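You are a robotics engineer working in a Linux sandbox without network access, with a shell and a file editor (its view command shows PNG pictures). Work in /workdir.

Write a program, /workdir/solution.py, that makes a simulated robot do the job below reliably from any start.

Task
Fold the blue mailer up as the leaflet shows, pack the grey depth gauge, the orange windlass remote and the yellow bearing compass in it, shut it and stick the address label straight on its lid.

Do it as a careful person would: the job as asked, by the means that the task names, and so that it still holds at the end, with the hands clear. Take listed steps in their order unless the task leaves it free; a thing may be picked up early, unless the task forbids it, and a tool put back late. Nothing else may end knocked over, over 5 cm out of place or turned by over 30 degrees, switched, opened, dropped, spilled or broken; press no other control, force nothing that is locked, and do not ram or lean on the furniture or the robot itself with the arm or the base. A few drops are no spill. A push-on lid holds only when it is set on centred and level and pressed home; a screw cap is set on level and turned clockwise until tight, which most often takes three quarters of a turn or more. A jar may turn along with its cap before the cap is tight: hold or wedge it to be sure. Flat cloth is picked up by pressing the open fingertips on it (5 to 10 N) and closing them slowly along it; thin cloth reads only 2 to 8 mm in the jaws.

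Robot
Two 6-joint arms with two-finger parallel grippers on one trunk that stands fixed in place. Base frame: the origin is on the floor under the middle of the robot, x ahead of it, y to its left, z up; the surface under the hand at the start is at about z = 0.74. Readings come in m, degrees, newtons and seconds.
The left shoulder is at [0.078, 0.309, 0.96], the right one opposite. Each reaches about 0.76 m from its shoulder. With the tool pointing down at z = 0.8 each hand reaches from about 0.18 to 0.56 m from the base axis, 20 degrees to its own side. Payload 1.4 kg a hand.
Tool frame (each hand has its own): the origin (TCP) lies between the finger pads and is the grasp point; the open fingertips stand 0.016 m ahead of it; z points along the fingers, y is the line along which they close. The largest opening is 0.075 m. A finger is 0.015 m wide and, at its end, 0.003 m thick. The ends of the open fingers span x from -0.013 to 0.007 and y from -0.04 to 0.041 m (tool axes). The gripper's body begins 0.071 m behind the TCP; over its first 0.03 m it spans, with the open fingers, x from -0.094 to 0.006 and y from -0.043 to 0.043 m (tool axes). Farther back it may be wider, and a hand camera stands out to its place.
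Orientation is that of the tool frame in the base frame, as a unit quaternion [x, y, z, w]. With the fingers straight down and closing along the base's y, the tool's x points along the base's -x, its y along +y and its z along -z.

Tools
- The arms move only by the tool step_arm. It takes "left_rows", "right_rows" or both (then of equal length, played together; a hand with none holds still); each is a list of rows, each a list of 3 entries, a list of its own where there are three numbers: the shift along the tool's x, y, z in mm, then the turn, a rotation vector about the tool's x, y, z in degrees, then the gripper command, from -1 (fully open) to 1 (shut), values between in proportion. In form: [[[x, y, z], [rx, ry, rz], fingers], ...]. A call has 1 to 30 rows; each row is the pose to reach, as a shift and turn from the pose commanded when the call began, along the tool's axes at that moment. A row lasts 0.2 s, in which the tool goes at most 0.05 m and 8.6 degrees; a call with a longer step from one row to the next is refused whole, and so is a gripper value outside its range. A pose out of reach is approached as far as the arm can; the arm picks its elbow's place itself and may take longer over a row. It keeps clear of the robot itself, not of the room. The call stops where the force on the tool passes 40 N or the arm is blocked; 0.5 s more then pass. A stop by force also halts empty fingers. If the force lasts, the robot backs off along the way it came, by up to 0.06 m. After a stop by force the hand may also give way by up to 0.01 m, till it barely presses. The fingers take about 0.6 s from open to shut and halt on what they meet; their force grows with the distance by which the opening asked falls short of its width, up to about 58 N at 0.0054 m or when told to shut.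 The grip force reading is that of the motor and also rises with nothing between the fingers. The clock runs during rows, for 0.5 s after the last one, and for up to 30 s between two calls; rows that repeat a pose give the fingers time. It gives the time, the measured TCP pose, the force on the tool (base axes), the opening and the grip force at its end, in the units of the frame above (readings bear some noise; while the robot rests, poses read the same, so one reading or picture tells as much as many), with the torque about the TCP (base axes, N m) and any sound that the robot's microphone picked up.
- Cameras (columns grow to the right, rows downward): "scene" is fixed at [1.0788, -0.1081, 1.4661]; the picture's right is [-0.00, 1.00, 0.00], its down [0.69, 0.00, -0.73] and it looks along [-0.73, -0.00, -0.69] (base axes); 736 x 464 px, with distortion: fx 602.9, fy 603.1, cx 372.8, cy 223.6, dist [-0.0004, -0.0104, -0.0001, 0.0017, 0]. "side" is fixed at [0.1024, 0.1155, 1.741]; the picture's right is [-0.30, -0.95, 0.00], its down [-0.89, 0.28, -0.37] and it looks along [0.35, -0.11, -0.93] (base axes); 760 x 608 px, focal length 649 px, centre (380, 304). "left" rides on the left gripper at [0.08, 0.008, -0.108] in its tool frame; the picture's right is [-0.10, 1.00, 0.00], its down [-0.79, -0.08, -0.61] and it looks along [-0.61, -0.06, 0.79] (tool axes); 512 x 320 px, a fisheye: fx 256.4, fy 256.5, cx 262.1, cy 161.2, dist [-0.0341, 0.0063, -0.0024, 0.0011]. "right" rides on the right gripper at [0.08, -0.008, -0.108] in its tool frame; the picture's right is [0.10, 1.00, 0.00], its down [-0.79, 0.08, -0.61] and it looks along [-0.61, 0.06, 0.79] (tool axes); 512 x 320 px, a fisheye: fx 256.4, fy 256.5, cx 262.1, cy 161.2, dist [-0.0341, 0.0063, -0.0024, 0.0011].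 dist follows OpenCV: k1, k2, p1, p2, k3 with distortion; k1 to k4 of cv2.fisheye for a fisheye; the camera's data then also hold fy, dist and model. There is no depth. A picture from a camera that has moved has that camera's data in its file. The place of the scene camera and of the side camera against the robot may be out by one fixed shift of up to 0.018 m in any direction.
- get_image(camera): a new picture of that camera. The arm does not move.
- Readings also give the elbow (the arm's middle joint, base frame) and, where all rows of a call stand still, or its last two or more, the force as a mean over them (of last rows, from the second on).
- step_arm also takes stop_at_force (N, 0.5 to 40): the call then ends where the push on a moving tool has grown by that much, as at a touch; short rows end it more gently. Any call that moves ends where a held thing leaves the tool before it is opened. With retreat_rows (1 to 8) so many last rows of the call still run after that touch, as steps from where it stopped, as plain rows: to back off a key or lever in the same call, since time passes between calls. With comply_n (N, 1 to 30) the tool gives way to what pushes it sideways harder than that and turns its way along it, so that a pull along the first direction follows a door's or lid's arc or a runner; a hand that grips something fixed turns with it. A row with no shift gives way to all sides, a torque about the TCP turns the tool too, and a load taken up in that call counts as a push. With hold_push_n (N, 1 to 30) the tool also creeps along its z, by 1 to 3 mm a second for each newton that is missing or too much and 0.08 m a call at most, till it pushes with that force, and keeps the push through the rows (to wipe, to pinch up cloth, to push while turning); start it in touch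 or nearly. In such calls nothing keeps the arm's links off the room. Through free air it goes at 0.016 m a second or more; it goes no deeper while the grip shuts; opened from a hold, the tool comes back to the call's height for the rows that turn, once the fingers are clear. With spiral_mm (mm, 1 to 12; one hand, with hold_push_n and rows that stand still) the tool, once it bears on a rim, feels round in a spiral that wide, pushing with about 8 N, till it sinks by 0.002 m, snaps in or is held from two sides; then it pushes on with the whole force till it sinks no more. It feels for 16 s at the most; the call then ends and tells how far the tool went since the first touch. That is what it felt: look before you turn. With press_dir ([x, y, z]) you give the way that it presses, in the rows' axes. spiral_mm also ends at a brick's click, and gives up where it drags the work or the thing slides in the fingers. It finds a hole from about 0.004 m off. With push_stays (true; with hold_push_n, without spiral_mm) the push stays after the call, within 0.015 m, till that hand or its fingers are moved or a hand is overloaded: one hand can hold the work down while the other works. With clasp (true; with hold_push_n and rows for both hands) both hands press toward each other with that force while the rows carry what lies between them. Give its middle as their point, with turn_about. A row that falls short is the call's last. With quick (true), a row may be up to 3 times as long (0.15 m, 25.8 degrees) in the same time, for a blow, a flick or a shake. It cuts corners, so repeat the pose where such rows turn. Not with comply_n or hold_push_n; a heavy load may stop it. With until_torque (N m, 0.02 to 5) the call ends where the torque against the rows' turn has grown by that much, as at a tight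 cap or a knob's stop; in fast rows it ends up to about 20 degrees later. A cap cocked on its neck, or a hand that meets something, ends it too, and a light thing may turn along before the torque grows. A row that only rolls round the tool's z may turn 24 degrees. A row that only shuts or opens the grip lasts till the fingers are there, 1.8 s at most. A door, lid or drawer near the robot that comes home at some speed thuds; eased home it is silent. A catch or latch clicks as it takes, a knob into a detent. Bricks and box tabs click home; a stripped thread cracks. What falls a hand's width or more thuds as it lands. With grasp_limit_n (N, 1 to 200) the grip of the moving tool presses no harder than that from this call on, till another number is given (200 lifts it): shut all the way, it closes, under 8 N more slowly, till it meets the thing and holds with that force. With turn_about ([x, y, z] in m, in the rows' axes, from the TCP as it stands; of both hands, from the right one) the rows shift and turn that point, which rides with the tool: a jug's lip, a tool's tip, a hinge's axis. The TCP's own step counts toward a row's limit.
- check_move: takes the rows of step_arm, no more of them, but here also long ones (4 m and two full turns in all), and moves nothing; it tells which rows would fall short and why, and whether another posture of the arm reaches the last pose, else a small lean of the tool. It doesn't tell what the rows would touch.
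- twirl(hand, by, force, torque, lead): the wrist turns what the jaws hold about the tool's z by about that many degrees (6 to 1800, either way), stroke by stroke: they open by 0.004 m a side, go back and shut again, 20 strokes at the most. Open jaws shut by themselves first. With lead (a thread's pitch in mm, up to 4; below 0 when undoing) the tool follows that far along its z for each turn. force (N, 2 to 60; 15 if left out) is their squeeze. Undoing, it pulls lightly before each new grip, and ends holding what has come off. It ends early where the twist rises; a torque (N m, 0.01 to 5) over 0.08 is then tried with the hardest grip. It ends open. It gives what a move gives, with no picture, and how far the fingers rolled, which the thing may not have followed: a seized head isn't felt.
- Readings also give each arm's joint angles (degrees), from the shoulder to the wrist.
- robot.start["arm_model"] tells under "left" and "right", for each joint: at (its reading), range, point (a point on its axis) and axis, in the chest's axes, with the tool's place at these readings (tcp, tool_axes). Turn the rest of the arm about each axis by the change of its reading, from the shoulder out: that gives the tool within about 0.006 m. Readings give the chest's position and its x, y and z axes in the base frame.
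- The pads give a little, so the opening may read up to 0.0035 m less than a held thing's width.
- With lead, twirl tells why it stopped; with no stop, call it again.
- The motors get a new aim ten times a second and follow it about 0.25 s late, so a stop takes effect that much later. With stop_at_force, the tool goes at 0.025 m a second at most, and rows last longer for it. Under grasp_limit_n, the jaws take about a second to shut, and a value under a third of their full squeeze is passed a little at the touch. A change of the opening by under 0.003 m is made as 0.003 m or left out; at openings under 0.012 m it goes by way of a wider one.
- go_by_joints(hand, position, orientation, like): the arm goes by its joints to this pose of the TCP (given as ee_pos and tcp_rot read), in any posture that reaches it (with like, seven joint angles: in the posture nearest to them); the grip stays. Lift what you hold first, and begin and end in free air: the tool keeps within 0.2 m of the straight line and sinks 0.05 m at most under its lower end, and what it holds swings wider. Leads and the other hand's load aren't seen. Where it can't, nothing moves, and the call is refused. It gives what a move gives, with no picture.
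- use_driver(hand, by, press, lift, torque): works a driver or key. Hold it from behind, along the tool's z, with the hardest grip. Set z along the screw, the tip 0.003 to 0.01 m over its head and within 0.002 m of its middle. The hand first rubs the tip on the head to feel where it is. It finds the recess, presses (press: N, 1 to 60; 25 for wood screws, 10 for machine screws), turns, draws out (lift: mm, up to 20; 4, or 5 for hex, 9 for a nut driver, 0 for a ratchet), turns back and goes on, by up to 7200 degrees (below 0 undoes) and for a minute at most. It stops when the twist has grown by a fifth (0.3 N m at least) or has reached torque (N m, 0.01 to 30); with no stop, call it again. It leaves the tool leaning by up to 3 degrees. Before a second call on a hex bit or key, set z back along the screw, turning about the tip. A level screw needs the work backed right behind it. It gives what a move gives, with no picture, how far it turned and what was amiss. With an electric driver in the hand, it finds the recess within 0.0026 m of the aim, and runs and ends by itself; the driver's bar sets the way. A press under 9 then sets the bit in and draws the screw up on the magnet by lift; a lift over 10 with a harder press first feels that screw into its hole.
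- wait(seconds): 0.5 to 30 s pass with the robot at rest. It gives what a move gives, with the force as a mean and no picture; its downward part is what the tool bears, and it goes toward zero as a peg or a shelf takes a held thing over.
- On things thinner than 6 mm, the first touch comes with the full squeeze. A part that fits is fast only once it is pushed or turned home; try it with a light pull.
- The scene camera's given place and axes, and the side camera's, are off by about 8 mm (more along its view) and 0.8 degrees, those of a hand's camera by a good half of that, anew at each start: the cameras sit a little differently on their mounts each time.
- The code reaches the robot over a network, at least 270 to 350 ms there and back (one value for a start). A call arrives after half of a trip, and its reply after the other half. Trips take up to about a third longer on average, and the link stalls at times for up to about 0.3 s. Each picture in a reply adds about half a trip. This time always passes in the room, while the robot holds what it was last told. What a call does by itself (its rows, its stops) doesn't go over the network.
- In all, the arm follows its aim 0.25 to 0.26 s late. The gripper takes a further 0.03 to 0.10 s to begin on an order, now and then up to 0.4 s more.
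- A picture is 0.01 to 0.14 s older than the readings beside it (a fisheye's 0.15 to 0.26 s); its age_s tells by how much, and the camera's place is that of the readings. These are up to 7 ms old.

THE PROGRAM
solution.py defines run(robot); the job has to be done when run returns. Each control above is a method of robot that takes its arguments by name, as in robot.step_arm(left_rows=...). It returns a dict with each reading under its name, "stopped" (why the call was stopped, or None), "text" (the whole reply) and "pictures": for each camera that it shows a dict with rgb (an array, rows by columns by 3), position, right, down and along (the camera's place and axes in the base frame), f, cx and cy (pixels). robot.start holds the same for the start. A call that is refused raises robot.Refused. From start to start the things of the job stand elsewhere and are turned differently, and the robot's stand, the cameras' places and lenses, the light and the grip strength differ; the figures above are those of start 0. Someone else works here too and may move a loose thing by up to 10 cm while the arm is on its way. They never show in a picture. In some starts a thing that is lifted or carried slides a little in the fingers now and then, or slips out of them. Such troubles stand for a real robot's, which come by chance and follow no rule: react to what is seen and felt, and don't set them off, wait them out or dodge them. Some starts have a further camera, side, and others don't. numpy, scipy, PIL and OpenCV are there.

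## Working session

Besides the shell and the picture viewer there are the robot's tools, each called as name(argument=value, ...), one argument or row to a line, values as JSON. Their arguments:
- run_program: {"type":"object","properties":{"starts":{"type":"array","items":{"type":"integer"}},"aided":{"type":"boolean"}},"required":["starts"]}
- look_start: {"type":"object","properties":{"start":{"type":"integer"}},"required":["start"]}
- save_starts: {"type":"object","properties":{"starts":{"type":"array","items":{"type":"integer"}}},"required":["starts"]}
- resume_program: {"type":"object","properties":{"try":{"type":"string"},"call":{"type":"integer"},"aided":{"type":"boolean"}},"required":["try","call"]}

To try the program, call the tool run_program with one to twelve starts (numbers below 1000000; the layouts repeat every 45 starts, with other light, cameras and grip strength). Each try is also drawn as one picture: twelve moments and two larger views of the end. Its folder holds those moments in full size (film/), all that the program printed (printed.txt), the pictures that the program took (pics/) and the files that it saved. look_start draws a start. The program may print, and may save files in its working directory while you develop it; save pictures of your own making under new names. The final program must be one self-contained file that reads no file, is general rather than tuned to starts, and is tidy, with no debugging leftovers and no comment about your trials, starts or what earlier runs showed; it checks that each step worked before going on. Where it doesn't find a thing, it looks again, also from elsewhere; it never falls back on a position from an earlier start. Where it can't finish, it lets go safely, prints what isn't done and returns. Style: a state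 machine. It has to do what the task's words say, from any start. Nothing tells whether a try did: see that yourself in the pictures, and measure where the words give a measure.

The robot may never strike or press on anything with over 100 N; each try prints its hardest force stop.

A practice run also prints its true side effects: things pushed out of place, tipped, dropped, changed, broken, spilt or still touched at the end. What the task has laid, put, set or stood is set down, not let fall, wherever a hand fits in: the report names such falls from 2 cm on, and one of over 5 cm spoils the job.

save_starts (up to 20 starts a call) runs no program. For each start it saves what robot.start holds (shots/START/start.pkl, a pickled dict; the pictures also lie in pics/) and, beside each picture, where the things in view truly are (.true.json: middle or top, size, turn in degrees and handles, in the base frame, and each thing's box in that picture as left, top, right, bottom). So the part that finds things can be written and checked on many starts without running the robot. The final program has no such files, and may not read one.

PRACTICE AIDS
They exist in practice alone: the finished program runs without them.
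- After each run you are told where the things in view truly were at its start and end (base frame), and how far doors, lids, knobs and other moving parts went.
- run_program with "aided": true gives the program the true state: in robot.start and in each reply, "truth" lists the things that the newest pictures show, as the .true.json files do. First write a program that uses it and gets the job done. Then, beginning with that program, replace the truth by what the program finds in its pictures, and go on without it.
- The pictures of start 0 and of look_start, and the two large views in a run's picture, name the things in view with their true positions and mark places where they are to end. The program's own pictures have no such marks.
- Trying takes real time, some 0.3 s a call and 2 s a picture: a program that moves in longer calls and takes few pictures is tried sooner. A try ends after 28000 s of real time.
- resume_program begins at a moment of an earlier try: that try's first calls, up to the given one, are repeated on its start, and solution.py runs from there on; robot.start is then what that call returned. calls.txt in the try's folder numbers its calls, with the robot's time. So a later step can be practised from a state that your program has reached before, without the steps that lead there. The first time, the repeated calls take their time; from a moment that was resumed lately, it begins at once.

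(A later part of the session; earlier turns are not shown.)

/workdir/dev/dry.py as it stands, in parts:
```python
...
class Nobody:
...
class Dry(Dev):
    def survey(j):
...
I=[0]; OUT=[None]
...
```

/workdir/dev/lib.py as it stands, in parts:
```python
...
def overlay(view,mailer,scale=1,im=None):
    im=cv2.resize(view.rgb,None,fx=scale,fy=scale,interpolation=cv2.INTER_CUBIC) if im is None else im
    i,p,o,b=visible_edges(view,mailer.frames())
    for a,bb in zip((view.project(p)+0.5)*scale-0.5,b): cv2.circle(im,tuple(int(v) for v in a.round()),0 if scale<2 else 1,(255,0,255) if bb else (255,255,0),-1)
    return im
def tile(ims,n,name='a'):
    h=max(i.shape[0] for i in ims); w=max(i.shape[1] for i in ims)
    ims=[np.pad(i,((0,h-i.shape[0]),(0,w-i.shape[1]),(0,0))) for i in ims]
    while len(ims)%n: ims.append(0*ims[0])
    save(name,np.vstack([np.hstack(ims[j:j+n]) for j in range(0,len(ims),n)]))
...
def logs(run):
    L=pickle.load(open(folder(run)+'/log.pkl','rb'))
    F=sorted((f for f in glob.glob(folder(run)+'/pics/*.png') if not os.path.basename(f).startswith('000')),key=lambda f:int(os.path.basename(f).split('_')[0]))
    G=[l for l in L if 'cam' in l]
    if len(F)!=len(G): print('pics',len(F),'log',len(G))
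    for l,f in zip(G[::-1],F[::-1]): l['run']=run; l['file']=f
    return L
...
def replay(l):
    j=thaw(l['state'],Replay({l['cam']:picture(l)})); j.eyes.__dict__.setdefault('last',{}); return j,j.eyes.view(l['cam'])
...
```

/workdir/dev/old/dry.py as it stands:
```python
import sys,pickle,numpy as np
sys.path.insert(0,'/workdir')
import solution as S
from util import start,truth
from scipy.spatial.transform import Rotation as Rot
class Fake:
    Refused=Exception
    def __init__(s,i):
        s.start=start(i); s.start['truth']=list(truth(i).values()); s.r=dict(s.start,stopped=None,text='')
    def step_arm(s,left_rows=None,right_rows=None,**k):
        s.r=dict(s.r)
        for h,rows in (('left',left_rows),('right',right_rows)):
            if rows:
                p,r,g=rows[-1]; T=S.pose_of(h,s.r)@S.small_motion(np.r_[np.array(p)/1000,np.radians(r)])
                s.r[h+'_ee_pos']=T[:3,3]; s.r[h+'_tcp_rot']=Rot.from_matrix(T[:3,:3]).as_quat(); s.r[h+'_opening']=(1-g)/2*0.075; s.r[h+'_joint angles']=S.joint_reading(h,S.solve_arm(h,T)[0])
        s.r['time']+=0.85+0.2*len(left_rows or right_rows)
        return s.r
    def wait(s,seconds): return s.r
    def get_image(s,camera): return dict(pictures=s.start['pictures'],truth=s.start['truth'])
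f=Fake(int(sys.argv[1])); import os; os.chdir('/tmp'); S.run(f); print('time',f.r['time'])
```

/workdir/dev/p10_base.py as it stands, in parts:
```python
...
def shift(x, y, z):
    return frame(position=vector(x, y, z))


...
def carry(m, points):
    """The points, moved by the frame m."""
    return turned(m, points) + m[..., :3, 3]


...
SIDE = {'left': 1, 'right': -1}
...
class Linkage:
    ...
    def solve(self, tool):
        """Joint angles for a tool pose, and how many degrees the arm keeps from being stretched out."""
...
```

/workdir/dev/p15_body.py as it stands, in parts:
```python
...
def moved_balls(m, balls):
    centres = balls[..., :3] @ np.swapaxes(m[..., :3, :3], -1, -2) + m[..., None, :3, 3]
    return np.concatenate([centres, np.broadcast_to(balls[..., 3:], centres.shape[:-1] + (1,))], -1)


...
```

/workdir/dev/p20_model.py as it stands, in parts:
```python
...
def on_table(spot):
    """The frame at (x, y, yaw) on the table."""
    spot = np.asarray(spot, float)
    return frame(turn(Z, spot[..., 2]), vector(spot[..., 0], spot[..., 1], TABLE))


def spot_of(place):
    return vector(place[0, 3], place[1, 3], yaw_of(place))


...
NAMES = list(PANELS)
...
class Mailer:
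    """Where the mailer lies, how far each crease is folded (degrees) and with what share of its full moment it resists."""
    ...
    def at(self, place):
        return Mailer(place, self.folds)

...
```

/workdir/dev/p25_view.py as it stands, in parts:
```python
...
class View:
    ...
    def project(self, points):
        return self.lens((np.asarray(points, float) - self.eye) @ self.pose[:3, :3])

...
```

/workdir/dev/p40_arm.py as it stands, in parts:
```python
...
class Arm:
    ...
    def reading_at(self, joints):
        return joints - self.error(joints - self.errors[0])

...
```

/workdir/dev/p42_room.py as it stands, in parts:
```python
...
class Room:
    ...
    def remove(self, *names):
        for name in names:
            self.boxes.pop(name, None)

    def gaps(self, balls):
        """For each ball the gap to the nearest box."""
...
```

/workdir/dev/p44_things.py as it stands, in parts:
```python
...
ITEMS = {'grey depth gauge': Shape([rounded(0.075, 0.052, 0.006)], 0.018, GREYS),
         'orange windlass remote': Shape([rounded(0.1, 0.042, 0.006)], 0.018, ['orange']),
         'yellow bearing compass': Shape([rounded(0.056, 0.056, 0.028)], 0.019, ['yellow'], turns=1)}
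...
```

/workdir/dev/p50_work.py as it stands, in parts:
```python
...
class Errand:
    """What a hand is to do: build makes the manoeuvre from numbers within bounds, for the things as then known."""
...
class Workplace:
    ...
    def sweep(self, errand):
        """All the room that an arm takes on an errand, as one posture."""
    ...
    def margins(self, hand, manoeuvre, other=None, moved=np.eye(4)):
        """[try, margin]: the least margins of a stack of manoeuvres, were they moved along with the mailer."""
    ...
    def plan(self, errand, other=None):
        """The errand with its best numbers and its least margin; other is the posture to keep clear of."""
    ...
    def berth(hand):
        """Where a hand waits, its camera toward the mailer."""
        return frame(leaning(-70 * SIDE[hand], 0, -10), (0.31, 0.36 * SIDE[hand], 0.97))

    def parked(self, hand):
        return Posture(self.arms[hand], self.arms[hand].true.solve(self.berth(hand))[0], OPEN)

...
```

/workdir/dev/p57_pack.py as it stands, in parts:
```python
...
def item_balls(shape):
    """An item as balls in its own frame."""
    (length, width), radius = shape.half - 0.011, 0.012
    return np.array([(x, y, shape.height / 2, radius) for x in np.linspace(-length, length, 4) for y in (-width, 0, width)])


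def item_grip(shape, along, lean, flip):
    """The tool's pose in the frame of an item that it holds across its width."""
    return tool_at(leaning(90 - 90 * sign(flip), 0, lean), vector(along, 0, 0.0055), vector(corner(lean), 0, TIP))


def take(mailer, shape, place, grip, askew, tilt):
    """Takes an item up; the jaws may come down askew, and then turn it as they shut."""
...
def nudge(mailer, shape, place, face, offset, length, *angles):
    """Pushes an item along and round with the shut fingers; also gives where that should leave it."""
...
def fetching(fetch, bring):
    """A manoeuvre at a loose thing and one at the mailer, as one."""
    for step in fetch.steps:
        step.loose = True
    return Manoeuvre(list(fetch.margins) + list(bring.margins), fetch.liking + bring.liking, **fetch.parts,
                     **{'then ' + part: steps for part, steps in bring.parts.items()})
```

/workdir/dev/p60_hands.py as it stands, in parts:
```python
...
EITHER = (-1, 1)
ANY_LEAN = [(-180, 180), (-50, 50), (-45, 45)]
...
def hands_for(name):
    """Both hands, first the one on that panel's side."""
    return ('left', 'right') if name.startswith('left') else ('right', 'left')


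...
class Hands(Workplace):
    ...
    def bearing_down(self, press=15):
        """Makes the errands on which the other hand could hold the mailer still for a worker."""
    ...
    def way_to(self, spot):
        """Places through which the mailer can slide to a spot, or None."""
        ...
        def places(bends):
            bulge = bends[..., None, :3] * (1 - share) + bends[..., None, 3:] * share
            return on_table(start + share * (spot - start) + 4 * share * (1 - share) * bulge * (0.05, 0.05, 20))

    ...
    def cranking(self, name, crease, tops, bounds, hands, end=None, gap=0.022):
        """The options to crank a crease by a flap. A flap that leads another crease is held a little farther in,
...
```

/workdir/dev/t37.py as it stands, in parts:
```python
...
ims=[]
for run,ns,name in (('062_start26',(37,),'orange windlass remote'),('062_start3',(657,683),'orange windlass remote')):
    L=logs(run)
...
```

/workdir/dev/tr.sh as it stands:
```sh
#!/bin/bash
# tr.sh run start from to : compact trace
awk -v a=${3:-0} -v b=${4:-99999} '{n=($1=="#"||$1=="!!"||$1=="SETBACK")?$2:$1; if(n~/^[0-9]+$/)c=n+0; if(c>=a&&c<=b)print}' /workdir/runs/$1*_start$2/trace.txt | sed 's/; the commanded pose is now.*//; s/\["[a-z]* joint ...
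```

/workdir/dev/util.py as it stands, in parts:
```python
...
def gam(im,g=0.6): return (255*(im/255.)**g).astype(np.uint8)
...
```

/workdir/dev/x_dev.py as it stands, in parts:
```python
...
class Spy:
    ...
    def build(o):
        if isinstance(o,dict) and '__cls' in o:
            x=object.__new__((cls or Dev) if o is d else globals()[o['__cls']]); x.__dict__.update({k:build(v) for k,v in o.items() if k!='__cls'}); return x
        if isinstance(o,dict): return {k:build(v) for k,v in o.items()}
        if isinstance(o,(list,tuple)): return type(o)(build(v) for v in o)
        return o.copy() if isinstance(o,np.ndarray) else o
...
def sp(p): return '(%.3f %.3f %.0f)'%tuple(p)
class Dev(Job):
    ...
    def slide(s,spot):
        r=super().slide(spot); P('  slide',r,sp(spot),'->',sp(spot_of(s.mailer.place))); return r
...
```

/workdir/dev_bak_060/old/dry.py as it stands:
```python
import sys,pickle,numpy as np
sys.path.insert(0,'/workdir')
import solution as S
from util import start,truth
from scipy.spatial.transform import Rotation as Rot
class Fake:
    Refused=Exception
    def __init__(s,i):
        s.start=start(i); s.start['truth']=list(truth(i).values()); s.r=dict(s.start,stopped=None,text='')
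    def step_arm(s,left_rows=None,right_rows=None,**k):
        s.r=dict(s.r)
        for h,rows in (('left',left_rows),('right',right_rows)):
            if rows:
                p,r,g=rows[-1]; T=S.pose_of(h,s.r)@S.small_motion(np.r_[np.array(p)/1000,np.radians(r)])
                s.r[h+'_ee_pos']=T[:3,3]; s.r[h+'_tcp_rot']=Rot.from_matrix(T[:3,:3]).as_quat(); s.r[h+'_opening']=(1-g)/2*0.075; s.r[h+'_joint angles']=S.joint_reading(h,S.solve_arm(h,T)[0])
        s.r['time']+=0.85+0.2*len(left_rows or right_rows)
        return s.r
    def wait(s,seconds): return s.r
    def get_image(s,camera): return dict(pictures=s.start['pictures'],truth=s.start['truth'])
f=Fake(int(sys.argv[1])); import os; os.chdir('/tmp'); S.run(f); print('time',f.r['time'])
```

View /workdir/v/a.png

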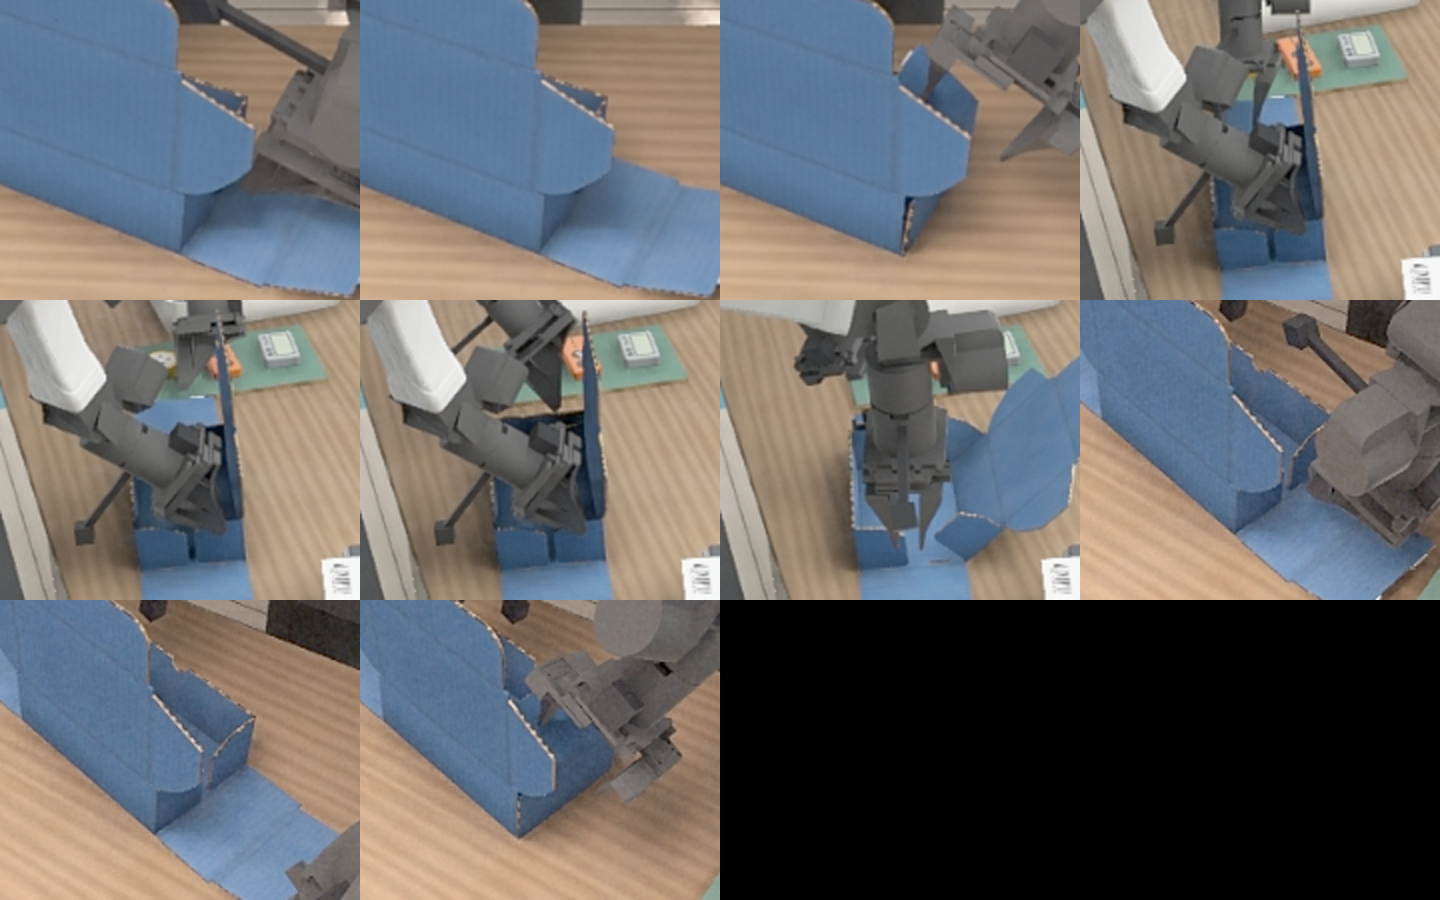

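```bash
cd /workdir/dev; export OMP_NUM_THREADS=1 OPENBLAS_NUM_THREADS=1; W=200 ./tr.sh 062 26 190 400 | cut -c1-175;  W=200 ./tr.sh 062 14 256 468 | grep -v '^#' | cut -c1-175
```

```text
 190 look lsl q0.74 (0.393 -0.041 -9) Linner=13 | 
# 190 crease the flaps t411 cpu29 | Rinner=18 RbkE=88 Linner=14 LbkE=87
# 190 lift the back t411 cpu29 | Rinner=18 RbkE=88 Linner=14 LbkE=87
 choose 1.7 r [0.092, 0.04, 2.07, 0.871] help 1.7 [-0.02, 0.05, -117.48, -30.03] 2s
 194 look ls q0.73 (0.394 -0.042 -9) | 
 203 look rs q0.73 (0.395 -0.042 -9) | 
 207 grasp r 0.0
 SETBACK 207 the fingers hold nothing lift_back/crank_over/grasp/grasp
 216 look ls q0.72 (0.392 -0.032 -10) | 
 218 look rs q0.71 (0.393 -0.031 -10) | 
# 218 lift the back t457 cpu32 | Rinner=18 RbkE=88 Linner=14 LbkE=87
 choose 1.6 r [0.102, 0.039, -1.597, 0.684] help 1.6 [-0.02, 0.06, -94.72, -27.0] 2s
 221 look ls q0.72 (0.394 -0.030 -10) | 
 233 look rs q0.78 (0.394 -0.030 -10) | 
 239 grasp r 1.9
 242 held bk=56.3 l op 40.3 lag 3.4 F [ 0. 1. 16.] r op 1.9 lag 1.1 F [ 2. -0. 2.]
 246 look rs q0.82 (0.394 -0.031 -10) bk=26 | 
# 246 lift the back t507 cpu36 | Rinner=18 RbkE=88 bk=26 Linner=14 LbkE=87
 choose 1.6 r [0.091, 0.041, 24.446, 0.028] help 1.7 [0.0, 0.06, -112.17, -21.87] 2s
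 251 look ls q0.77 (0.393 -0.030 -10) | 
 262 look rs q0.83 (0.394 -0.031 -10) | 
 266 grasp r 0.0
 SETBACK 266 the fingers hold nothing lift_back/crank_over/grasp/grasp
 275 look rs q0.78 (0.390 -0.022 -11) | 
 277 look rs q0.81 (0.390 -0.021 -11) | 
# 277 lift the back t556 cpu38 | Rinner=18 RbkE=88 bk=20 Linner=14 LbkE=87
 choose 1.6 r [0.102, 0.039, 20.196, 0.121] help 1.6 [-0.01, 0.06, -40.07, -40.0] 1s
 282 look ls q0.72 (0.390 -0.021 -11) | 
 291 look rs q0.79 (0.391 -0.021 -11) | 
 295 grasp r 2.3
 298 held bk=77.1 l op 40.3 lag 5.6 F [-0. 0. 15.] r op 2.3 lag 1.8 F [1. 0. 4.]
 302 look rs q0.83 (0.394 -0.021 -10) bk=39 | 
# 302 lift the back t606 cpu41 | Rinner=18 RbkE=88 bk=38 Linner=14 LbkE=87
# 302 fold the front t606 cpu41 | Rinner=18 RbkE=88 bk=38 Linner=14 LbkE=87
 choose 0.9 r [-0.085, 0.287, -5.643, 38.778] 1s
 309 look rs q0.83 (0.393 -0.020 -10) | 
 320 look rs q0.82 (0.393 -0.022 -9) fr=4 | 
# 320 fold the front t642 cpu42 | fr=4 Rinner=18 RbkE=88 bk=37 Linner=14 LbkE=87
 choose 0.9 r [-0.085, 0.804, -5.946, 38.809] 1s
 326 look rs q0.80 (0.392 -0.021 -9) | 
 334 look rs q0.86 (0.392 -0.023 -9) fr=4 | 
# 334 fold the front t665 cpu43 | fr=4 Rinner=18 RbkE=88 bk=36 Linner=14 LbkE=87
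 choose 0.9 r [-0.085, 0.055, -6.014, 38.808] 1s
 340 look rs q0.80 (0.391 -0.021 -9) | 
 351 look rs q0.83 (0.390 -0.022 -10) fr=5 | 
# 351 fold the front t690 cpu44 | fr=6 Rinner=18 RbkE=88 bk=36 Linner=14 LbkE=87
 choose 0.9 r [-0.085, 0.385, -5.869, 38.772] 1s
 355 look rs q0.80 (0.389 -0.021 -10) | 
 362 held fr=41.1 r op 63.5 lag 1.8 F [-2. 0. 16.]
 365 look rs q0.80 (0.389 -0.023 -10) fr=18 | 
# 365 fold the front t722 cpu46 | fr=20 Rinner=18 RbkE=88 bk=36 Linner=14 LbkE=87
 choose 0.8 r [0.083, 0.017, 87.211, 16.423, -29.332, 83.975, 30.151, -28.927] help 1.5 [0.03, 0.15, -100.9, -33.8] 3s
 370 look ls q0.70 (0.391 -0.022 -10) | fr 17/20
 377 look rs q0.78 (0.391 -0.022 -10) | 
 393 held fr=145.9 LfrE=-22.4 RfrE=-22.4 l op 40.3 lag 4.3 F [-0. -0. 20.] r op 0.0 lag 3.6 F [-6. 2. 8.]
 397 look rs q0.83 (0.391 -0.021 -9) fr=88 LfrE=-9 RfrE=-14? | RfrE -14/-10
 399 look rsr q0.81 (0.392 -0.022 -9) fr=88 LfrE=-9 RfrE=-9 | 
# 399 fold the front t793 cpu52 | RfrE=-10 fr=87 Rinner=18 RbkE=88 bk=36 LfrE=-10 Linner=14 LbkE=87
# 399 fold the ears t793 cpu52 | RfrE=-10 fr=87 Rinner=18 RbkE=88 bk=36 LfrE=-10 Linner=14 LbkE=87
 choose -0.2 l [-0.112, 0.032, -112.218, 0.393] [1.2 2. 2. 1.9 2. 0.6 0.6 2.1] help -0.2 [0.04, -0.16, -104.2, 28.13] 6s
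 station 1.2 (0.385 -0.063 5) r 2s
 choose 1.6 r [0.091, 0.04, 32.35, 0.962] 1s
 256 look rs q0.81 (0.387 -0.036 14) bk=38 | 
 choose 0.9 r [-0.085, -0.122, 0.606, 34.011] 1s
 263 look rs q0.76 (0.385 -0.036 14) | 
 272 look rs q0.78 (0.383 -0.038 14) fr=0 | 
 choose 0.9 r [-0.085, -0.098, 0.675, 34.45] 1s
 278 look rs q0.79 (0.383 -0.036 13) | 
 289 look rs q0.80 (0.382 -0.038 13) fr=5 | 
 choose 0.9 r [-0.085, -0.354, -0.058, 33.983] 1s
 293 look rs q0.79 (0.382 -0.037 13) | 
 301 held fr=35.5 r op 63.8 lag 1.8 F [-1. -0. 18.]
 304 look rs q0.78 (0.383 -0.038 14) fr=16 | 
 choose 0.9 r [-0.069, 0.018, 67.962, 15.648, -20.868, 88.386, 8.574, -25.921] help 1.6 [0.03, 0.14, 64.96, 10.7] 2s
 310 look ls q0.75 (0.385 -0.037 14) | 
 321 look rs q0.76 (0.386 -0.035 14) | 
 340 held fr=30.7 LfrE=-0.2 RfrE=0.0 l op 39.9 lag 7.8 F [ 1. 2. 21.] r op 0.0 lag 26.2 F [-2. -9. 2.]
 344 look rs q0.75 (0.447 -0.011 36) fr=23 LfrE=-0 RfrE=-1? | RfrE -14/-0
 346 look rsr q0.70 (0.448 -0.011 36) fr=23 LfrE=-0 RfrE=-1 | 
 choose 1.7 r [-0.024, 0.019, 82.52, 41.237, -32.842, 81.52, 41.419, -33.115] help 1.8 [0.04, 0.03, -28.3, -8.37] 2s
 351 look ls q0.77 (0.448 -0.013 36) | 
 363 look rs q0.78 (0.447 -0.011 36) | 
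 !! 375 row 1 (right hand): the force on the tool passed its limit at 40 N
 SETBACK 375 row 1 (right hand): the force on the tool passed its limit at 40 N
 383 look rs q0.77 (0.462 -0.008 40) fr=37 LfrE=-1 RfrE=-1? | 
 385 look rs q0.74 (0.462 -0.007 40) fr=36 LfrE=-0? RfrE=-1? | 
 387 look rsr q0.76 (0.463 -0.007 40) fr=36 LfrE=-0 RfrE=-1? | 
 389 look rsrl q0.75 (0.462 -0.007 40) fr=36 LfrE=-0 RfrE=1 | 
 choose 1.7 r [-0.004, 0.019, -80.621, -41.871, -20.283, -81.671, -42.091, -20.196] help 1.8 [0.02, 0.15, -95.4, -35.92] 2s
 396 look ls q0.73 (0.463 -0.008 40) | 
 405 look rs q0.81 (0.464 -0.006 40) | 
 423 held fr=71.9 LfrE=0.1 RfrE=-0.0 l op 39.9 lag 6.2 F [ 1. -0. 19.] r op 0.0 lag 23.8 F [-2. -3. -2.]
 427 look rs q0.76 (0.486 0.011 50) fr=41 LfrE=-1 RfrE=-1? | RfrE -14/-0
 429 look rsr q0.75 (0.486 0.010 50) fr=41 LfrE=-0 RfrE=-0 | 
 choose 1.5 r [-0.05, 0.02, -100.765, -38.964, 2.698, -102.405, -38.701, 2.779] help 1.5 [0.03, 0.05, -44.58, -3.93] 2s
 436 look ls q0.69 (0.488 0.011 50) | 
 445 look rs q0.76 (0.487 0.011 50) | 
 460 held fr=151.4 LfrE=-45.9 RfrE=-45.9 l op 39.9 lag 5.3 F [-1. 2. 20.] r op 0.0 lag 6.7 F [-5. -5. 10.]
 464 look rs q0.75 (0.488 0.011 50) fr=91 LfrE=-14? RfrE=-24 | LfrE -14/-24
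 466 look rsr q0.76 (0.488 0.012 50) fr=91 LfrE=-24? RfrE=-24 | LfrE -14/-24
 468 look rsrl q0.76 (0.487 0.011 50) fr=91 LfrE=-24 RfrE=-24 | 
 choose 0.4 r [-0.106, 0.045, -114.348, 0.3] [0.4 2. 2. 1.9 2. 0.9 0.4 1.9] help 1.8 [-0.0, 0.14, -117.02, -28.49] 3s
 station 0.9 (0.373 -0.095 8) r 2s
 choose 1.6 r [0.082, 0.041, -6.076, 0.461] 1s
```

```bash
cd /workdir/dev; export OMP_NUM_THREADS=1 OPENBLAS_NUM_THREADS=1; cat > t38.py <<'E'
from lib import *
ims=[]
L=logs('062_start26')
for n in (202,232,261):
    for l in L:
        if l['n'] in(n,n+1):
            j,v=replay(l); im=overlay(v,j.mailer)
            if l['cam']=='scene':
                c=v.project(carry(j.mailer.place,(0.09,-0.05,0.05))).round().astype(int); im=cv2.resize(gam(v.rgb)[c[1]-80:c[1]+80,c[0]-128:c[0]+128],None,fx=2,fy=2,interpolation=cv2.INTER_CUBIC)
            ims.append(im)
tile(ims,2)
E
python3 t38.py; sed -n 200,218p ../runs/062_start26/calls.txt | tr '\n' ';'; sed -n 230,242p ../runs/062_start26/calls.txt | tr '\n' ';'
```

```text
200 431.5 s step_arm;201 432.5 s step_arm;202 432.9 s get_image;203 433.4 s get_image;204 434.8 s step_arm;205 435.9 s step_arm;206 437.3 s step_arm;207 438.9 s step_arm;208 441.0 s step_arm;209 443.1 s step_arm;210 444.1 s go_by_joints;211 447.6 s step_arm;212 448.7 s go_by_joints;213 452.6 s step_arm;214 456.7 s step_arm;215 457.1 s get_image;216 457.7 s get_image;217 458.4 s get_image;218 458.9 s get_image;230 478.3 s step_arm;231 479.5 s step_arm;232 479.8 s get_image;233 480.4 s get_image;234 481.7 s step_arm;235 482.8 s step_arm;236 483.9 s step_arm;237 484.9 s step_arm;238 486.5 s step_arm;239 488.0 s step_arm;240 490.6 s step_arm;241 501.5 s wait;242 501.8 s get_image;
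```

View /workdir/v/a.png

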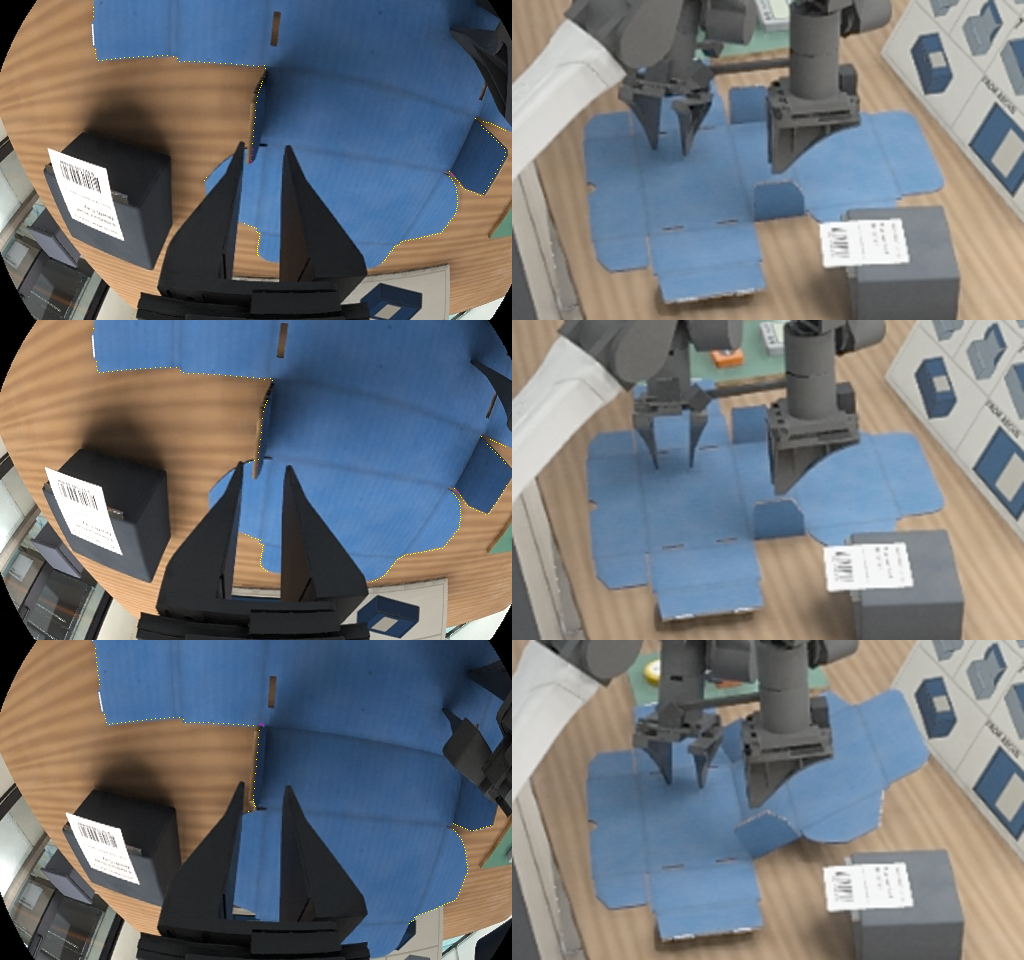

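```bash
cd /workdir/dev; cat dry.py; for i in 24 6 11; do echo == $i; grep -v ' look ' dry/$i.txt | tail -14 | cut -c1-190; done
```

```text
from lib import *
import multiprocessing as mp, sys
TH=pickle.load(open('things.pkl','rb')); PEEK=False
class Nobody:
    dry=1
    class Refused(Exception): pass
    def __init__(s,i): s.start=start(i)
def order(s,tool,**k):
    s.robot.n+=1; s.reply=dict(s.reply,stopped=None,text='')
    for h,a in s.arms.items():
        if tool=='step_arm' and h+'_rows' in k:
            a.reading=a.goal.copy(); j=s.robot.job
            a.opening=max(a.grip,a.opening if j.carrier==h and a.grip==0 and j.item else 0)
            if k.get('rate')==1.5: s.clicks+=1
Motion.order=order
_play=Motion.play
def play(s,paths,**k):
    _play(s,paths,**k)
    for h,p in paths.items():
        if p[-1].told!=p[-1].opening: s.arms[h].opening=float(p[-1].opening)
    if k.get('rate')==1.5: s.clicks+=1
Motion.play=play
class F:
    quality=1
    def shows(s,n): return True
class Dry(Dev):
    def survey(j):
        i=j.i=I[0]; T=truth(i); B,m,L,q,c=TH[i]
        j.mailer=Mailer(on_table((*T['blue mailer']['centre'][:2],T['blue mailer']['yaw']+90))); j.eyes.calibrated=True
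        for h in SIDE:
            v=j.eyes.last[h]=View(j.eyes.robot.start['pictures'][h]); v.camera=h; v.nominal=inverse(j.arms[h].nominal.tool(j.arms[h].reading))@v.pose
        j.eyes.view=lambda c:j.eyes.imagine(c,j.arms[c].pose) if c in SIDE else None
        if i in(3,16,21): L=frame(np.eye(3),({3:.69,16:.635,21:.635}[i],-.05,TABLE))
        j.note('board',B); j.note('leaflet',L); t=T['address label']; j.note('label',frame(turn(Z,t['yaw']+90),(*t['centre'][:2],FEEDER_TOP)))
        for n in ITEMS: j.note(n,frame(turn(Z,T[n]['yaw']),(*T[n]['centre'][:2],BOARD_TOP)))
        j.wish=vector(0.385,min(B[1,3]-0.34,-0.06),5)
        if len(sys.argv)>3:
            j.mailer=Mailer(on_table((.37,min(B[1,3]-.25,0),0)),{n:90. for n in NAMES[1:] if 'wing' not in n and n not in('lid','tuck')}|{'front':88,'back':88.5,'left top':80,'right top':80,'left inner':100,'right inner':100}); j.locked=list(SIDE); return 'lock the second wall'
        return 'crease the flaps'
    def look(j,views,*a,**k): f=F(); f.views=views; return f
    def sight(j,name,views): j.note(name,j.places[name]); return True
    def grasp(j,hand,steps,force,thinnest=0): Job.grasp(j,hand,steps,force,-1)
refine=lambda views,shape,place,*a,**k:(place,1)
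freeze=lambda j:None
I=[0]; OUT=[None]
def P(*a): LINES.append(' '.join(str(x) for x in a)); print(LINES[-1],file=OUT[0],flush=True)
import lib; lib.P=P; lib.refine=refine; lib.freeze=freeze; lib.PEEK=False
def one(i):
    I[0]=i; LINES.clear(); t=time.process_time(); OUT[0]=open('/workdir/dev/dry/%d.txt'%i,'w')
    j,state,sets=drive(Nobody(i),cls=Dry,until=sys.argv[2] if len(sys.argv)>2 else 'done',patience=5)
    return '%d %s calls %d slides %d cpu %.0f %s'%(i,state,j.motion.robot.n,sum('slide True' in l for l in LINES),time.process_time()-t,sets)
if __name__=='__main__':
    with mp.Pool(2) as pool:
        for r in pool.imap(one,eval(sys.argv[1])): print(r,flush=True)
== 24
  station 0.5 (0.383 -0.174 -35) l 1s
  station 1.4 (0.385 -0.208 5) r 2s
  choose 1.7 r [0.096, 0.041, 15.27, 0.272]  1s
  slide True (0.385 -0.208 5) -> (0.385 -0.208 5)
  choose -0.9 r [-0.105, 0.03, 75.09, -0.694] [1.8 2.  2.  1.9 2.  0.9 2.  1.8] help -0.9 [-0.04, 0.01, -180.0, 40.0] 6s
  SETBACK 195 there is no room for the hands fold_ears/crank_over/begin/prepare
# 197 fold the ears t0 cpu1013 | 
  choose -0.5 r [-0.103, 0.02, 81.445, -0.474] [2.8 2.  2.  1.9 2.  0.4 2.4 1.5] help -0.5 [-0.05, -0.02, 169.48, 30.23] 6s
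  station 0.5 (0.377 -0.174 -35) l 2s
  station 1.4 (0.385 -0.209 5) r 2s
  choose 1.8 r [0.1, 0.04, 16.589, 0.583]  1s
  slide True (0.385 -0.209 5) -> (0.385 -0.209 5)
  choose -0.5 r [-0.094, 0.029, 85.955, -0.321] [3.3 2.  2.  1.9 2.  0.6 4.  1. ] help -0.5 [-0.04, -0.02, 168.49, 33.77] 6s
  SETBACK 204 there is no room for the hands fold_ears/crank_over/begin/prepare
== 6
  choose -0.2 l [0.012, 0.041, 28.288, 31.0] [ 1.7 -0.2  2.   0.7  0.6 -0.2] 1s
  station 1.3 (0.345 -0.180 -27) l 1s
  slide False (0.345 -0.180 -27) -> (0.245 -0.020 15)
  SETBACK 65 there is no room for the hands crease_flaps/pinch/begin/prepare
# 67 crease the flaps t0 cpu20 | 
  choose -0.2 l [0.012, 0.265, 28.305, 31.0] [ 1.7 -0.2  2.   0.7  0.6 -0.2] 1s
  station 1.2 (0.345 -0.178 -27) l 1s
  slide False (0.345 -0.178 -27) -> (0.245 -0.020 15)
  SETBACK 67 there is no room for the hands crease_flaps/pinch/begin/prepare
# 69 crease the flaps t0 cpu22 | 
  choose -0.2 l [0.012, 0.503, 28.275, 31.0] [ 1.7 -0.2  2.   0.7  0.6 -0.2] 1s
  station 1.4 (0.345 -0.180 -27) l 1s
  slide False (0.345 -0.180 -27) -> (0.245 -0.020 15)
  SETBACK 69 there is no room for the hands crease_flaps/pinch/begin/prepare
== 11
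  choose -0.8 l [-0.004, 30.164, 1.0, -32.0, 7.961, 0.465, 14.147] [-0.8  2.   2.  -0.6  1.8 -0.8  0.6] 1s
  SETBACK 253 there is no room for the hands fetch_item/prepare
# 256 fetch an item t0 cpu290 | 
  choose -0.5 l [0.01, -45.0, -0.547, -32.0, 7.77] [-0.5  2.   2.  -0.5  2.   2.   0.6] 0s
  choose -0.9 l [-0.007, -45.0, -0.636, -32.0, 8.0, 7.632, 78.512] [-0.7  0.1  2.  -0.6  2.  -0.9  0.6] 1s
  station -0.8 (0.379 0.056 27) l 1s
  station -6.5 (0.350 -0.055 -21) r 1s
  SETBACK 257 there is no room for the hands fetch_item/prepare
# 260 fetch an item t0 cpu295 | 
  choose -0.5 l [0.015, -45.0, -0.044, -32.0, 7.901] [-0.4  2.   2.  -0.5  2.   2.   0.6] 0s
  choose -0.5 l [0.008, -45.0, -0.711, -32.0, 7.807, -8.202, 87.48] [-0.5 -0.5  2.  -0.5  1.9  0.3  0.6] 1s
  station -0.6 (0.394 0.034 -15) l 1s
  station -6.5 (0.418 -0.120 -11) r 1s
  SETBACK 261 there is no room for the hands fetch_item/prepare
```

```bash
cd /workdir/dev; export OMP_NUM_THREADS=1 OPENBLAS_NUM_THREADS=1; cat > syn.py <<'E'
import sys; sys.argv=sys.argv[:1]
from dry import *
import dry
def state(i,spot=None,folds={},locked=()):
    I[0]=i; dry.OUT[0]=sys.stdout; spy=Spy(Nobody(i)); j=Dry(spy); spy.job=j; j.survey()
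    j.mailer=Mailer(j.mailer.place if spot is None else on_table(spot),folds); j.locked=list(locked)
    for h,a in j.arms.items(): a.reading=a.goal=a.aim=a.reading_at(a.true.solve(j.berth(h))[0])
    return j
E
cat > t39.py <<'E'
from syn import *
F={'front':87,'back':36,'left back ear':88,'right back ear':88,'left inner':14,'right inner':14,'left front ear':-14,'right front ear':-14}
j=state(24,(0.385,-0.208,5),F); print(j.wish,spot_of(j.places['board']),spot_of(j.places['label']))
name='right front ear'
opt=j.cranking(name,name,[147],[(-0.112,-0.085),(0.02,0.045),(-130,130),EITHER],hands_for(name),85)
w=j.plan(opt[0][0]); print(w.margin,w.numbers)
h=j.bearing_down()(w)[0]
for o in (None,j.sweep(w)):
    p=j.plan(h,o); print(p.margin,p.numbers,j.margins('left',p.build(*p.numbers[:,None]),o))
E
python3 t39.py
```

```text
[ 0.385 -0.209  5.   ] [ 0.426  0.131 -0.515] [ 0.394 -0.533  5.   ]
1.582480821480166 [ -0.106   0.033 -78.126   0.884]
1.8666666666666665 [  0.007   0.011 -96.483 -40.   ] [[2.111 2.    2.    1.867 2.    2.    4.964]]
1.791069356615642 [ -0.012   0.152 -78.598 -22.525] [[6.12  2.    2.    1.867 2.    1.9   1.791]]
```

```bash
cd /workdir/dev; export OMP_NUM_THREADS=1 OPENBLAS_NUM_THREADS=1; cat > t39.py <<'E'
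from syn import *
for i in (4,11,12,13,17,30,33,36,44):
    j=state(i); print(i,'gauge',sp(spot_of(j.places['grey depth gauge'])),'remote',sp(spot_of(j.places['orange windlass remote'])),'board',sp(spot_of(j.places['board'])),'mailer',sp(spot_of(j.mailer.place)))
j=state(6,None,{'left back ear':88,'right back ear':88,'right inner':14}); print(j.wish,sp(spot_of(j.mailer.place)),{k:sp(spot_of(v)) for k,v in j.places.items()})
print(j.way_to(np.array((0.345,-0.18,-27))) is None)
for s in ((0.345,-0.18,-27),(0.3,-0.1,0),(0.33,-0.06,10),(0.3,-0.05,10)):
    j=state(6,None,{'left back ear':88,'right back ear':88,'right inner':14}); print(j.slide(np.array(s)))
E
python3 t39.py | grep -v look; grep -v ' look ' dry/6.txt | head -30 | cut -c1-150;  grep -v ' look ' dry/11.txt | grep -A12 -m1 'fetch an item'| cut -c1-150
```

```text
4 gauge (0.686 0.235 -95) remote (0.596 0.238 -88) board (0.600 0.237 -2) mailer (0.401 -0.137 16)
11 gauge (0.694 0.277 -89) remote (0.605 0.270 -82) board (0.610 0.272 4) mailer (0.350 -0.015 -11)
12 gauge (0.633 0.177 -94) remote (0.543 0.179 -87) board (0.545 0.179 -2) mailer (0.344 -0.180 1)
13 gauge (0.661 0.117 -94) remote (0.571 0.118 -87) board (0.577 0.117 -1) mailer (0.437 -0.214 22)
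17 gauge (0.665 0.111 -97) remote (0.575 0.117 -90) board (0.582 0.114 -4) mailer (0.394 -0.206 26)
30 gauge (0.624 0.174 -95) remote (0.534 0.178 -88) board (0.537 0.178 -2) mailer (0.405 -0.191 6)
33 gauge (0.671 0.128 -92) remote (0.581 0.126 -85) board (0.586 0.124 1) mailer (0.392 -0.214 19)
36 gauge (0.683 0.116 -100) remote (0.593 0.127 -93) board (0.597 0.127 -7) mailer (0.450 -0.222 -8)
44 gauge (0.682 0.341 -93) remote (0.592 0.341 -86) board (0.598 0.341 -1) mailer (0.460 0.018 -32)
[ 0.385 -0.06   5.   ] (0.245 -0.020 15) {'board': '(0.430 0.316 -11)', 'leaflet': '(0.638 0.028 -3)', 'label': '(0.430 -0.271 22)', 'grey depth gauge': '(0.514 0.300 -104)', 'orange windlass remote': '(0.426 0.318 -97)', 'yellow bearing compass': '(0.343 0.334 -101)'}
True
  slide False (0.345 -0.180 -27) -> (0.245 -0.020 15)
False
  choose 1.8 l [0.095, 0.039, 4.34, -0.524]  4s
  slide True (0.300 -0.100 0) -> (0.300 -0.100 0)
True
  choose 1.6 r [0.089, 0.041, -10.362, 0.856]  1s
  slide True (0.330 -0.060 10) -> (0.330 -0.060 10)
True
  choose 1.6 r [0.089, 0.041, -10.362, 0.856]  1s
  slide True (0.300 -0.050 10) -> (0.300 -0.050 10)
True
# 0 survey t0 cpu0 | 
# 0 crease the flaps t0 cpu0 | 
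  choose -0.2 l [0.012, 0.495, 28.265, 31.0] [ 1.7 -0.2  2.   0.7  0.6 -0.2] 1s
  choose -0.5 r [0.012, -0.535, -9.639, 34.031] [ 3.7 -0.5  2.  -0.5  2.   1.2] 1s
  choose 0.9 r [0.087, -0.896, -2.375, 38.778]  1s
  choose 0.9 l [0.104, 0.693, -2.847, 35.447]  1s
  choose 0.9 r [0.076, -0.08, -2.35, 38.783]  1s
# 8 crease the flaps t0 cpu4 | 
  choose 0.8 r [0.086, 0.016, 25.308, -5.346, -32.009, 29.812, -37.951, -12.359]  help 1.6 [0.22, 0.01, -9.91, -20.22] 2s
# 29 crease the flaps t0 cpu6 | 
  choose -0.2 l [0.012, 0.565, 28.301, 31.0] [ 1.7 -0.2  2.   0.7  0.6 -0.2] 1s
  choose -0.4 r [0.012, -0.577, -9.823, 31.0] [ 3.7 -0.4  2.  -0.4  2.   0.7] 1s
  choose 0.9 l [0.104, 0.77, -3.038, 35.505]  1s
  choose 0.9 l [0.104, 0.685, -2.893, 35.396]  1s
# 37 crease the flaps t0 cpu9 | 
  choose 0.9 l [0.095, 0.016, 18.141, 22.26, 6.027, 16.369, -15.033, -7.177]  help 1.9 [0.0, -0.08, 81.09, -40.0] 2s
# 58 crease the flaps t0 cpu11 | 
  choose -0.2 l [0.012, 0.699, 28.278, 31.0] [ 1.7 -0.2  2.   0.7  0.6 -0.2] 1s
  station 1.3 (0.345 -0.180 -27) l 1s
  slide False (0.345 -0.180 -27) -> (0.245 -0.020 15)
  SETBACK 58 there is no room for the hands crease_flaps/pinch/begin/prepare
# 61 crease the flaps t0 cpu13 | 
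  choose -0.2 l [0.012, 0.326, 28.292, 31.0] [ 1.7 -0.2  2.   0.7  0.6 -0.2] 1s
  station 1.3 (0.345 -0.180 -27) l 1s
  slide False (0.345 -0.180 -27) -> (0.245 -0.020 15)
  SETBACK 61 there is no room for the hands crease_flaps/pinch/begin/prepare
# 63 crease the flaps t0 cpu15 | 
  choose -0.2 l [0.012, 0.689, 28.275, 31.0] [ 1.7 -0.2  2.   0.7  0.6 -0.2] 1s
  station 1.3 (0.345 -0.180 -27) l 1s
  slide False (0.345 -0.180 -27) -> (0.245 -0.020 15)
# 218 fetch an item t0 cpu263 | 
  choose -0.5 l [0.015, -45.0, -0.178, -32.0, 7.884] [-0.4  2.   2.  -0.5  2.   2.   0.6] 0s
  choose -0.5 l [0.012, -45.0, -0.678, -32.0, 7.523, -3.908, 14.855] [-0.5  2.   2.  -0.5  2.  -0.3  0.6] 1s
  station -0.9 (0.408 0.030 23) l 1s
  station -6.5 (0.304 -0.034 7) r 1s
  SETBACK 220 there is no room for the hands fetch_item/prepare
# 222 fetch an item t0 cpu268 | 
  choose -0.5 l [0.014, -45.0, -0.181, -32.0, 7.885] [-0.4  2.   2.  -0.5  2.   2.   0.6] 0s
  choose -2.4 l [-0.002, 12.249, -0.868, 32.0, 7.751, 12.0, 67.933] [-1.6  2.   2.  -1.2  1.8 -2.4  0.6] 1s
  station -0.5 (0.352 0.053 -32) l 1s
  station -6.5 (0.280 -0.113 13) r 1s
  choose 0.9 r [-0.042, 0.022, -9.362, -0.393]  2s
  slide True (0.352 0.053 -32) -> (0.352 0.053 -32)
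```

```bash
cd /workdir/dev; export OMP_NUM_THREADS=1 OPENBLAS_NUM_THREADS=1; cat > t39.py <<'E'
from syn import *
BOX={n:90. for n in NAMES[1:] if 'wing' not in n and n not in('lid','tuck')}|{'front':88,'back':88.5,'left top':80,'right top':80,'left inner':100,'right inner':100}
for i in (11,33,36):
  for gone in (0,1):
    j=state(i,None,BOX,SIDE); j.mailer=j.mailer.at(on_table((.37,min(j.places['board'][1,3]-.25,0),0))); name='grey depth gauge'; shape=ITEMS[name]; j.room.remove(name)
    if gone: j.room.remove('orange windlass remote')
    along=0.4*shape.half[0]; bounds=[(-along,along),(-45,45),EITHER,(-32,32),(-8,8)]
    def taking(place,*p): return take(j.mailer,shape,place,item_grip(shape,*p[:3]),*p[3:])
    p=j.plan(Errand('left',lambda *p:taking(j.places[name],*p),bounds)); print(i,gone,'take',round(p.margin,2),p.numbers.round(2),j.margins('left',p.build(*p.numbers[:,None])).round(1))
    for rep in (1,2,3):
        def nudging(*p):
            after,steps=nudge(j.mailer,shape,j.places[name],*p[:6])
            steps.margins=[j.room.gaps(moved_balls(shift(0,0,0.02)@after,item_balls(shape)-(0,0,0.009,0))).min(-1)/0.004+1]
            far=nudge(j.mailer,shape,j.places[name],p[0],p[1],p[2]*rep,*p[3:6])[0]
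            return fetching(steps,taking(far,*p[6:]))
        p=j.plan(Errand('left',nudging,[(0,3.99),(-0.75,0.75),(0.015,0.04)]+ANY_LEAN+bounds),j.parked('right')); print('  ',rep,round(p.margin,2),p.numbers.round(2),j.margins('left',p.build(*p.numbers[:,None])).round(1))
E
python3 t39.py
```

```text
11 0 take -0.5 [  0.01 -45.    -0.83 -32.     7.92] [[-0.4  2.   2.  -0.5  2.   2.   0.6]]
   1 -0.22 [  3.86   0.62   0.04  97.36  46.97 -10.83  -0.01  22.97   0.86  -8.26   3.82] [[-0.2  2.   2.  -0.2  2.   2.   3.   2.6]]
   2 0.25 [  1.9   -0.75   0.03  32.74  30.06 -34.25   0.01 -45.     0.71  14.26   2.41] [[0.3 2.  2.  0.3 2.  2.  3.  2.2]]
   3 0.51 [  0.9    0.72   0.04  40.02  11.06 -41.39  -0.01 -45.    -0.45  -1.66   1.86] [[0.5 2.  2.  0.6 2.  2.  3.  2.8]]
11 1 take -0.5 [  0.01  38.07   0.58 -32.     7.16] [[-0.5  2.   2.  -0.5  0.8  2.   0.6]]
   1 0.16 [  3.52   0.71   0.03 106.9   43.56 -13.49  -0.01  37.24   1.    -6.59   3.27] [[0.2 2.  2.  0.2 1.2 2.  3.  2.6]]
   2 0.41 [  3.57   0.61   0.03 -98.82 -45.41   6.    -0.01 -45.    -0.34   0.46  -0.64] [[0.8 2.  2.  0.4 2.  2.  3.  2.9]]
   3 0.48 [  3.38  -0.22   0.04  97.14  45.65 -12.52  -0.01 -23.08   0.09   7.63   0.68] [[1.6 2.  2.  0.5 2.  2.  3.  2.6]]
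33 0 take -1.02 [ 0.01 19.42 -1.   26.39  8.  ] [[-0.9  2.   2.  -1.   2.   2.   1.3]]
   1 -0.16 [  3.43   0.62   0.04  90.87  41.06   7.59  -0.    20.65   0.2  -16.89   4.78] [[-0.2  2.   2.  -0.1  2.   2.   3.   2.1]]
   2 0.21 [  1.61  -0.75   0.03  65.66  29.75 -25.97   0.01 -44.69   0.15  13.52  -2.36] [[0.2 2.  2.  0.2 2.  2.  3.  2.3]]
   3 0.44 [  3.2    0.68   0.02  77.46  47.61  -7.65   0.01 -35.76  -0.38  -0.13  -1.04] [[1.3 2.  2.  0.4 2.  2.  3.  2.9]]
33 1 take -1.06 [ 0.01 20.35 -0.53 26.88  8.  ] [[-0.9  2.   2.  -1.1  2.   2.   1.2]]
   1 0.18 [  3.18   0.58   0.04  83.77  41.06  -7.17  -0.01  37.06   0.52 -14.     2.91] [[0.2 2.  2.  0.2 1.3 2.  3.  2.2]]
   2 0.51 [  1.81  -0.73   0.03  68.73  39.05 -13.97   0.01 -45.     0.4   15.53   0.68] [[0.5 2.  2.  0.5 2.  2.  3.  2.1]]
   3 0.5 [  0.14   0.7    0.04  -7.36 -13.55 -42.4   -0.01 -45.    -0.24   1.09  -1.33] [[0.6 2.  2.  0.5 2.  2.  3.  2.8]]
36 0 take -1.34 [ 0.01 21.76 -0.21 32.    8.  ] [[-1.3  2.   2.  -1.3  2.   2.   0.6]]
   1 -0.44 [  3.15   0.65   0.04  92.08  39.28  11.17  -0.    23.09   0.23 -12.59   6.03] [[-0.4  2.   2.  -0.4  2.   2.   3.   2.3]]
   2 0.06 [   0.53    0.75    0.03 -120.39  -32.16   16.02   -0.01  -45.     -0.1   -23.45    3.99] [[0.1 2.  2.  0.2 2.  2.  3.  1.5]]
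   3 0.45 [  0.     0.71   0.03  12.35   8.92 -43.97  -0.01 -45.    -0.58  -7.76  -0.64] [[0.6 2.  2.  0.5 2.  2.  3.  2.6]]
36 1 take -1.32 [ 0.01 22.12 -1.   32.    8.  ] [[-1.3  2.   2.  -1.3  2.   2.   0.6]]
   1 0.13 [  3.99   0.33   0.04  87.07  48.95  -6.31  -0.    38.27   0.54 -15.32   3.26] [[0.1 2.  2.  0.1 1.1 2.  3.  2.2]]
   2 0.53 [  3.63   0.16   0.04  44.85  48.56 -43.33  -0.01  23.26   0.64  -1.72   1.32] [[0.6 2.  2.  0.5 1.7 2.  3.  2.8]]
   3 0.47 [  3.83  -0.18   0.04  74.72  49.68 -17.31  -0.01 -17.87   0.74   5.85  -1.46] [[0.9 2.  2.  0.5 2.  2.  3.  2.7]]
```

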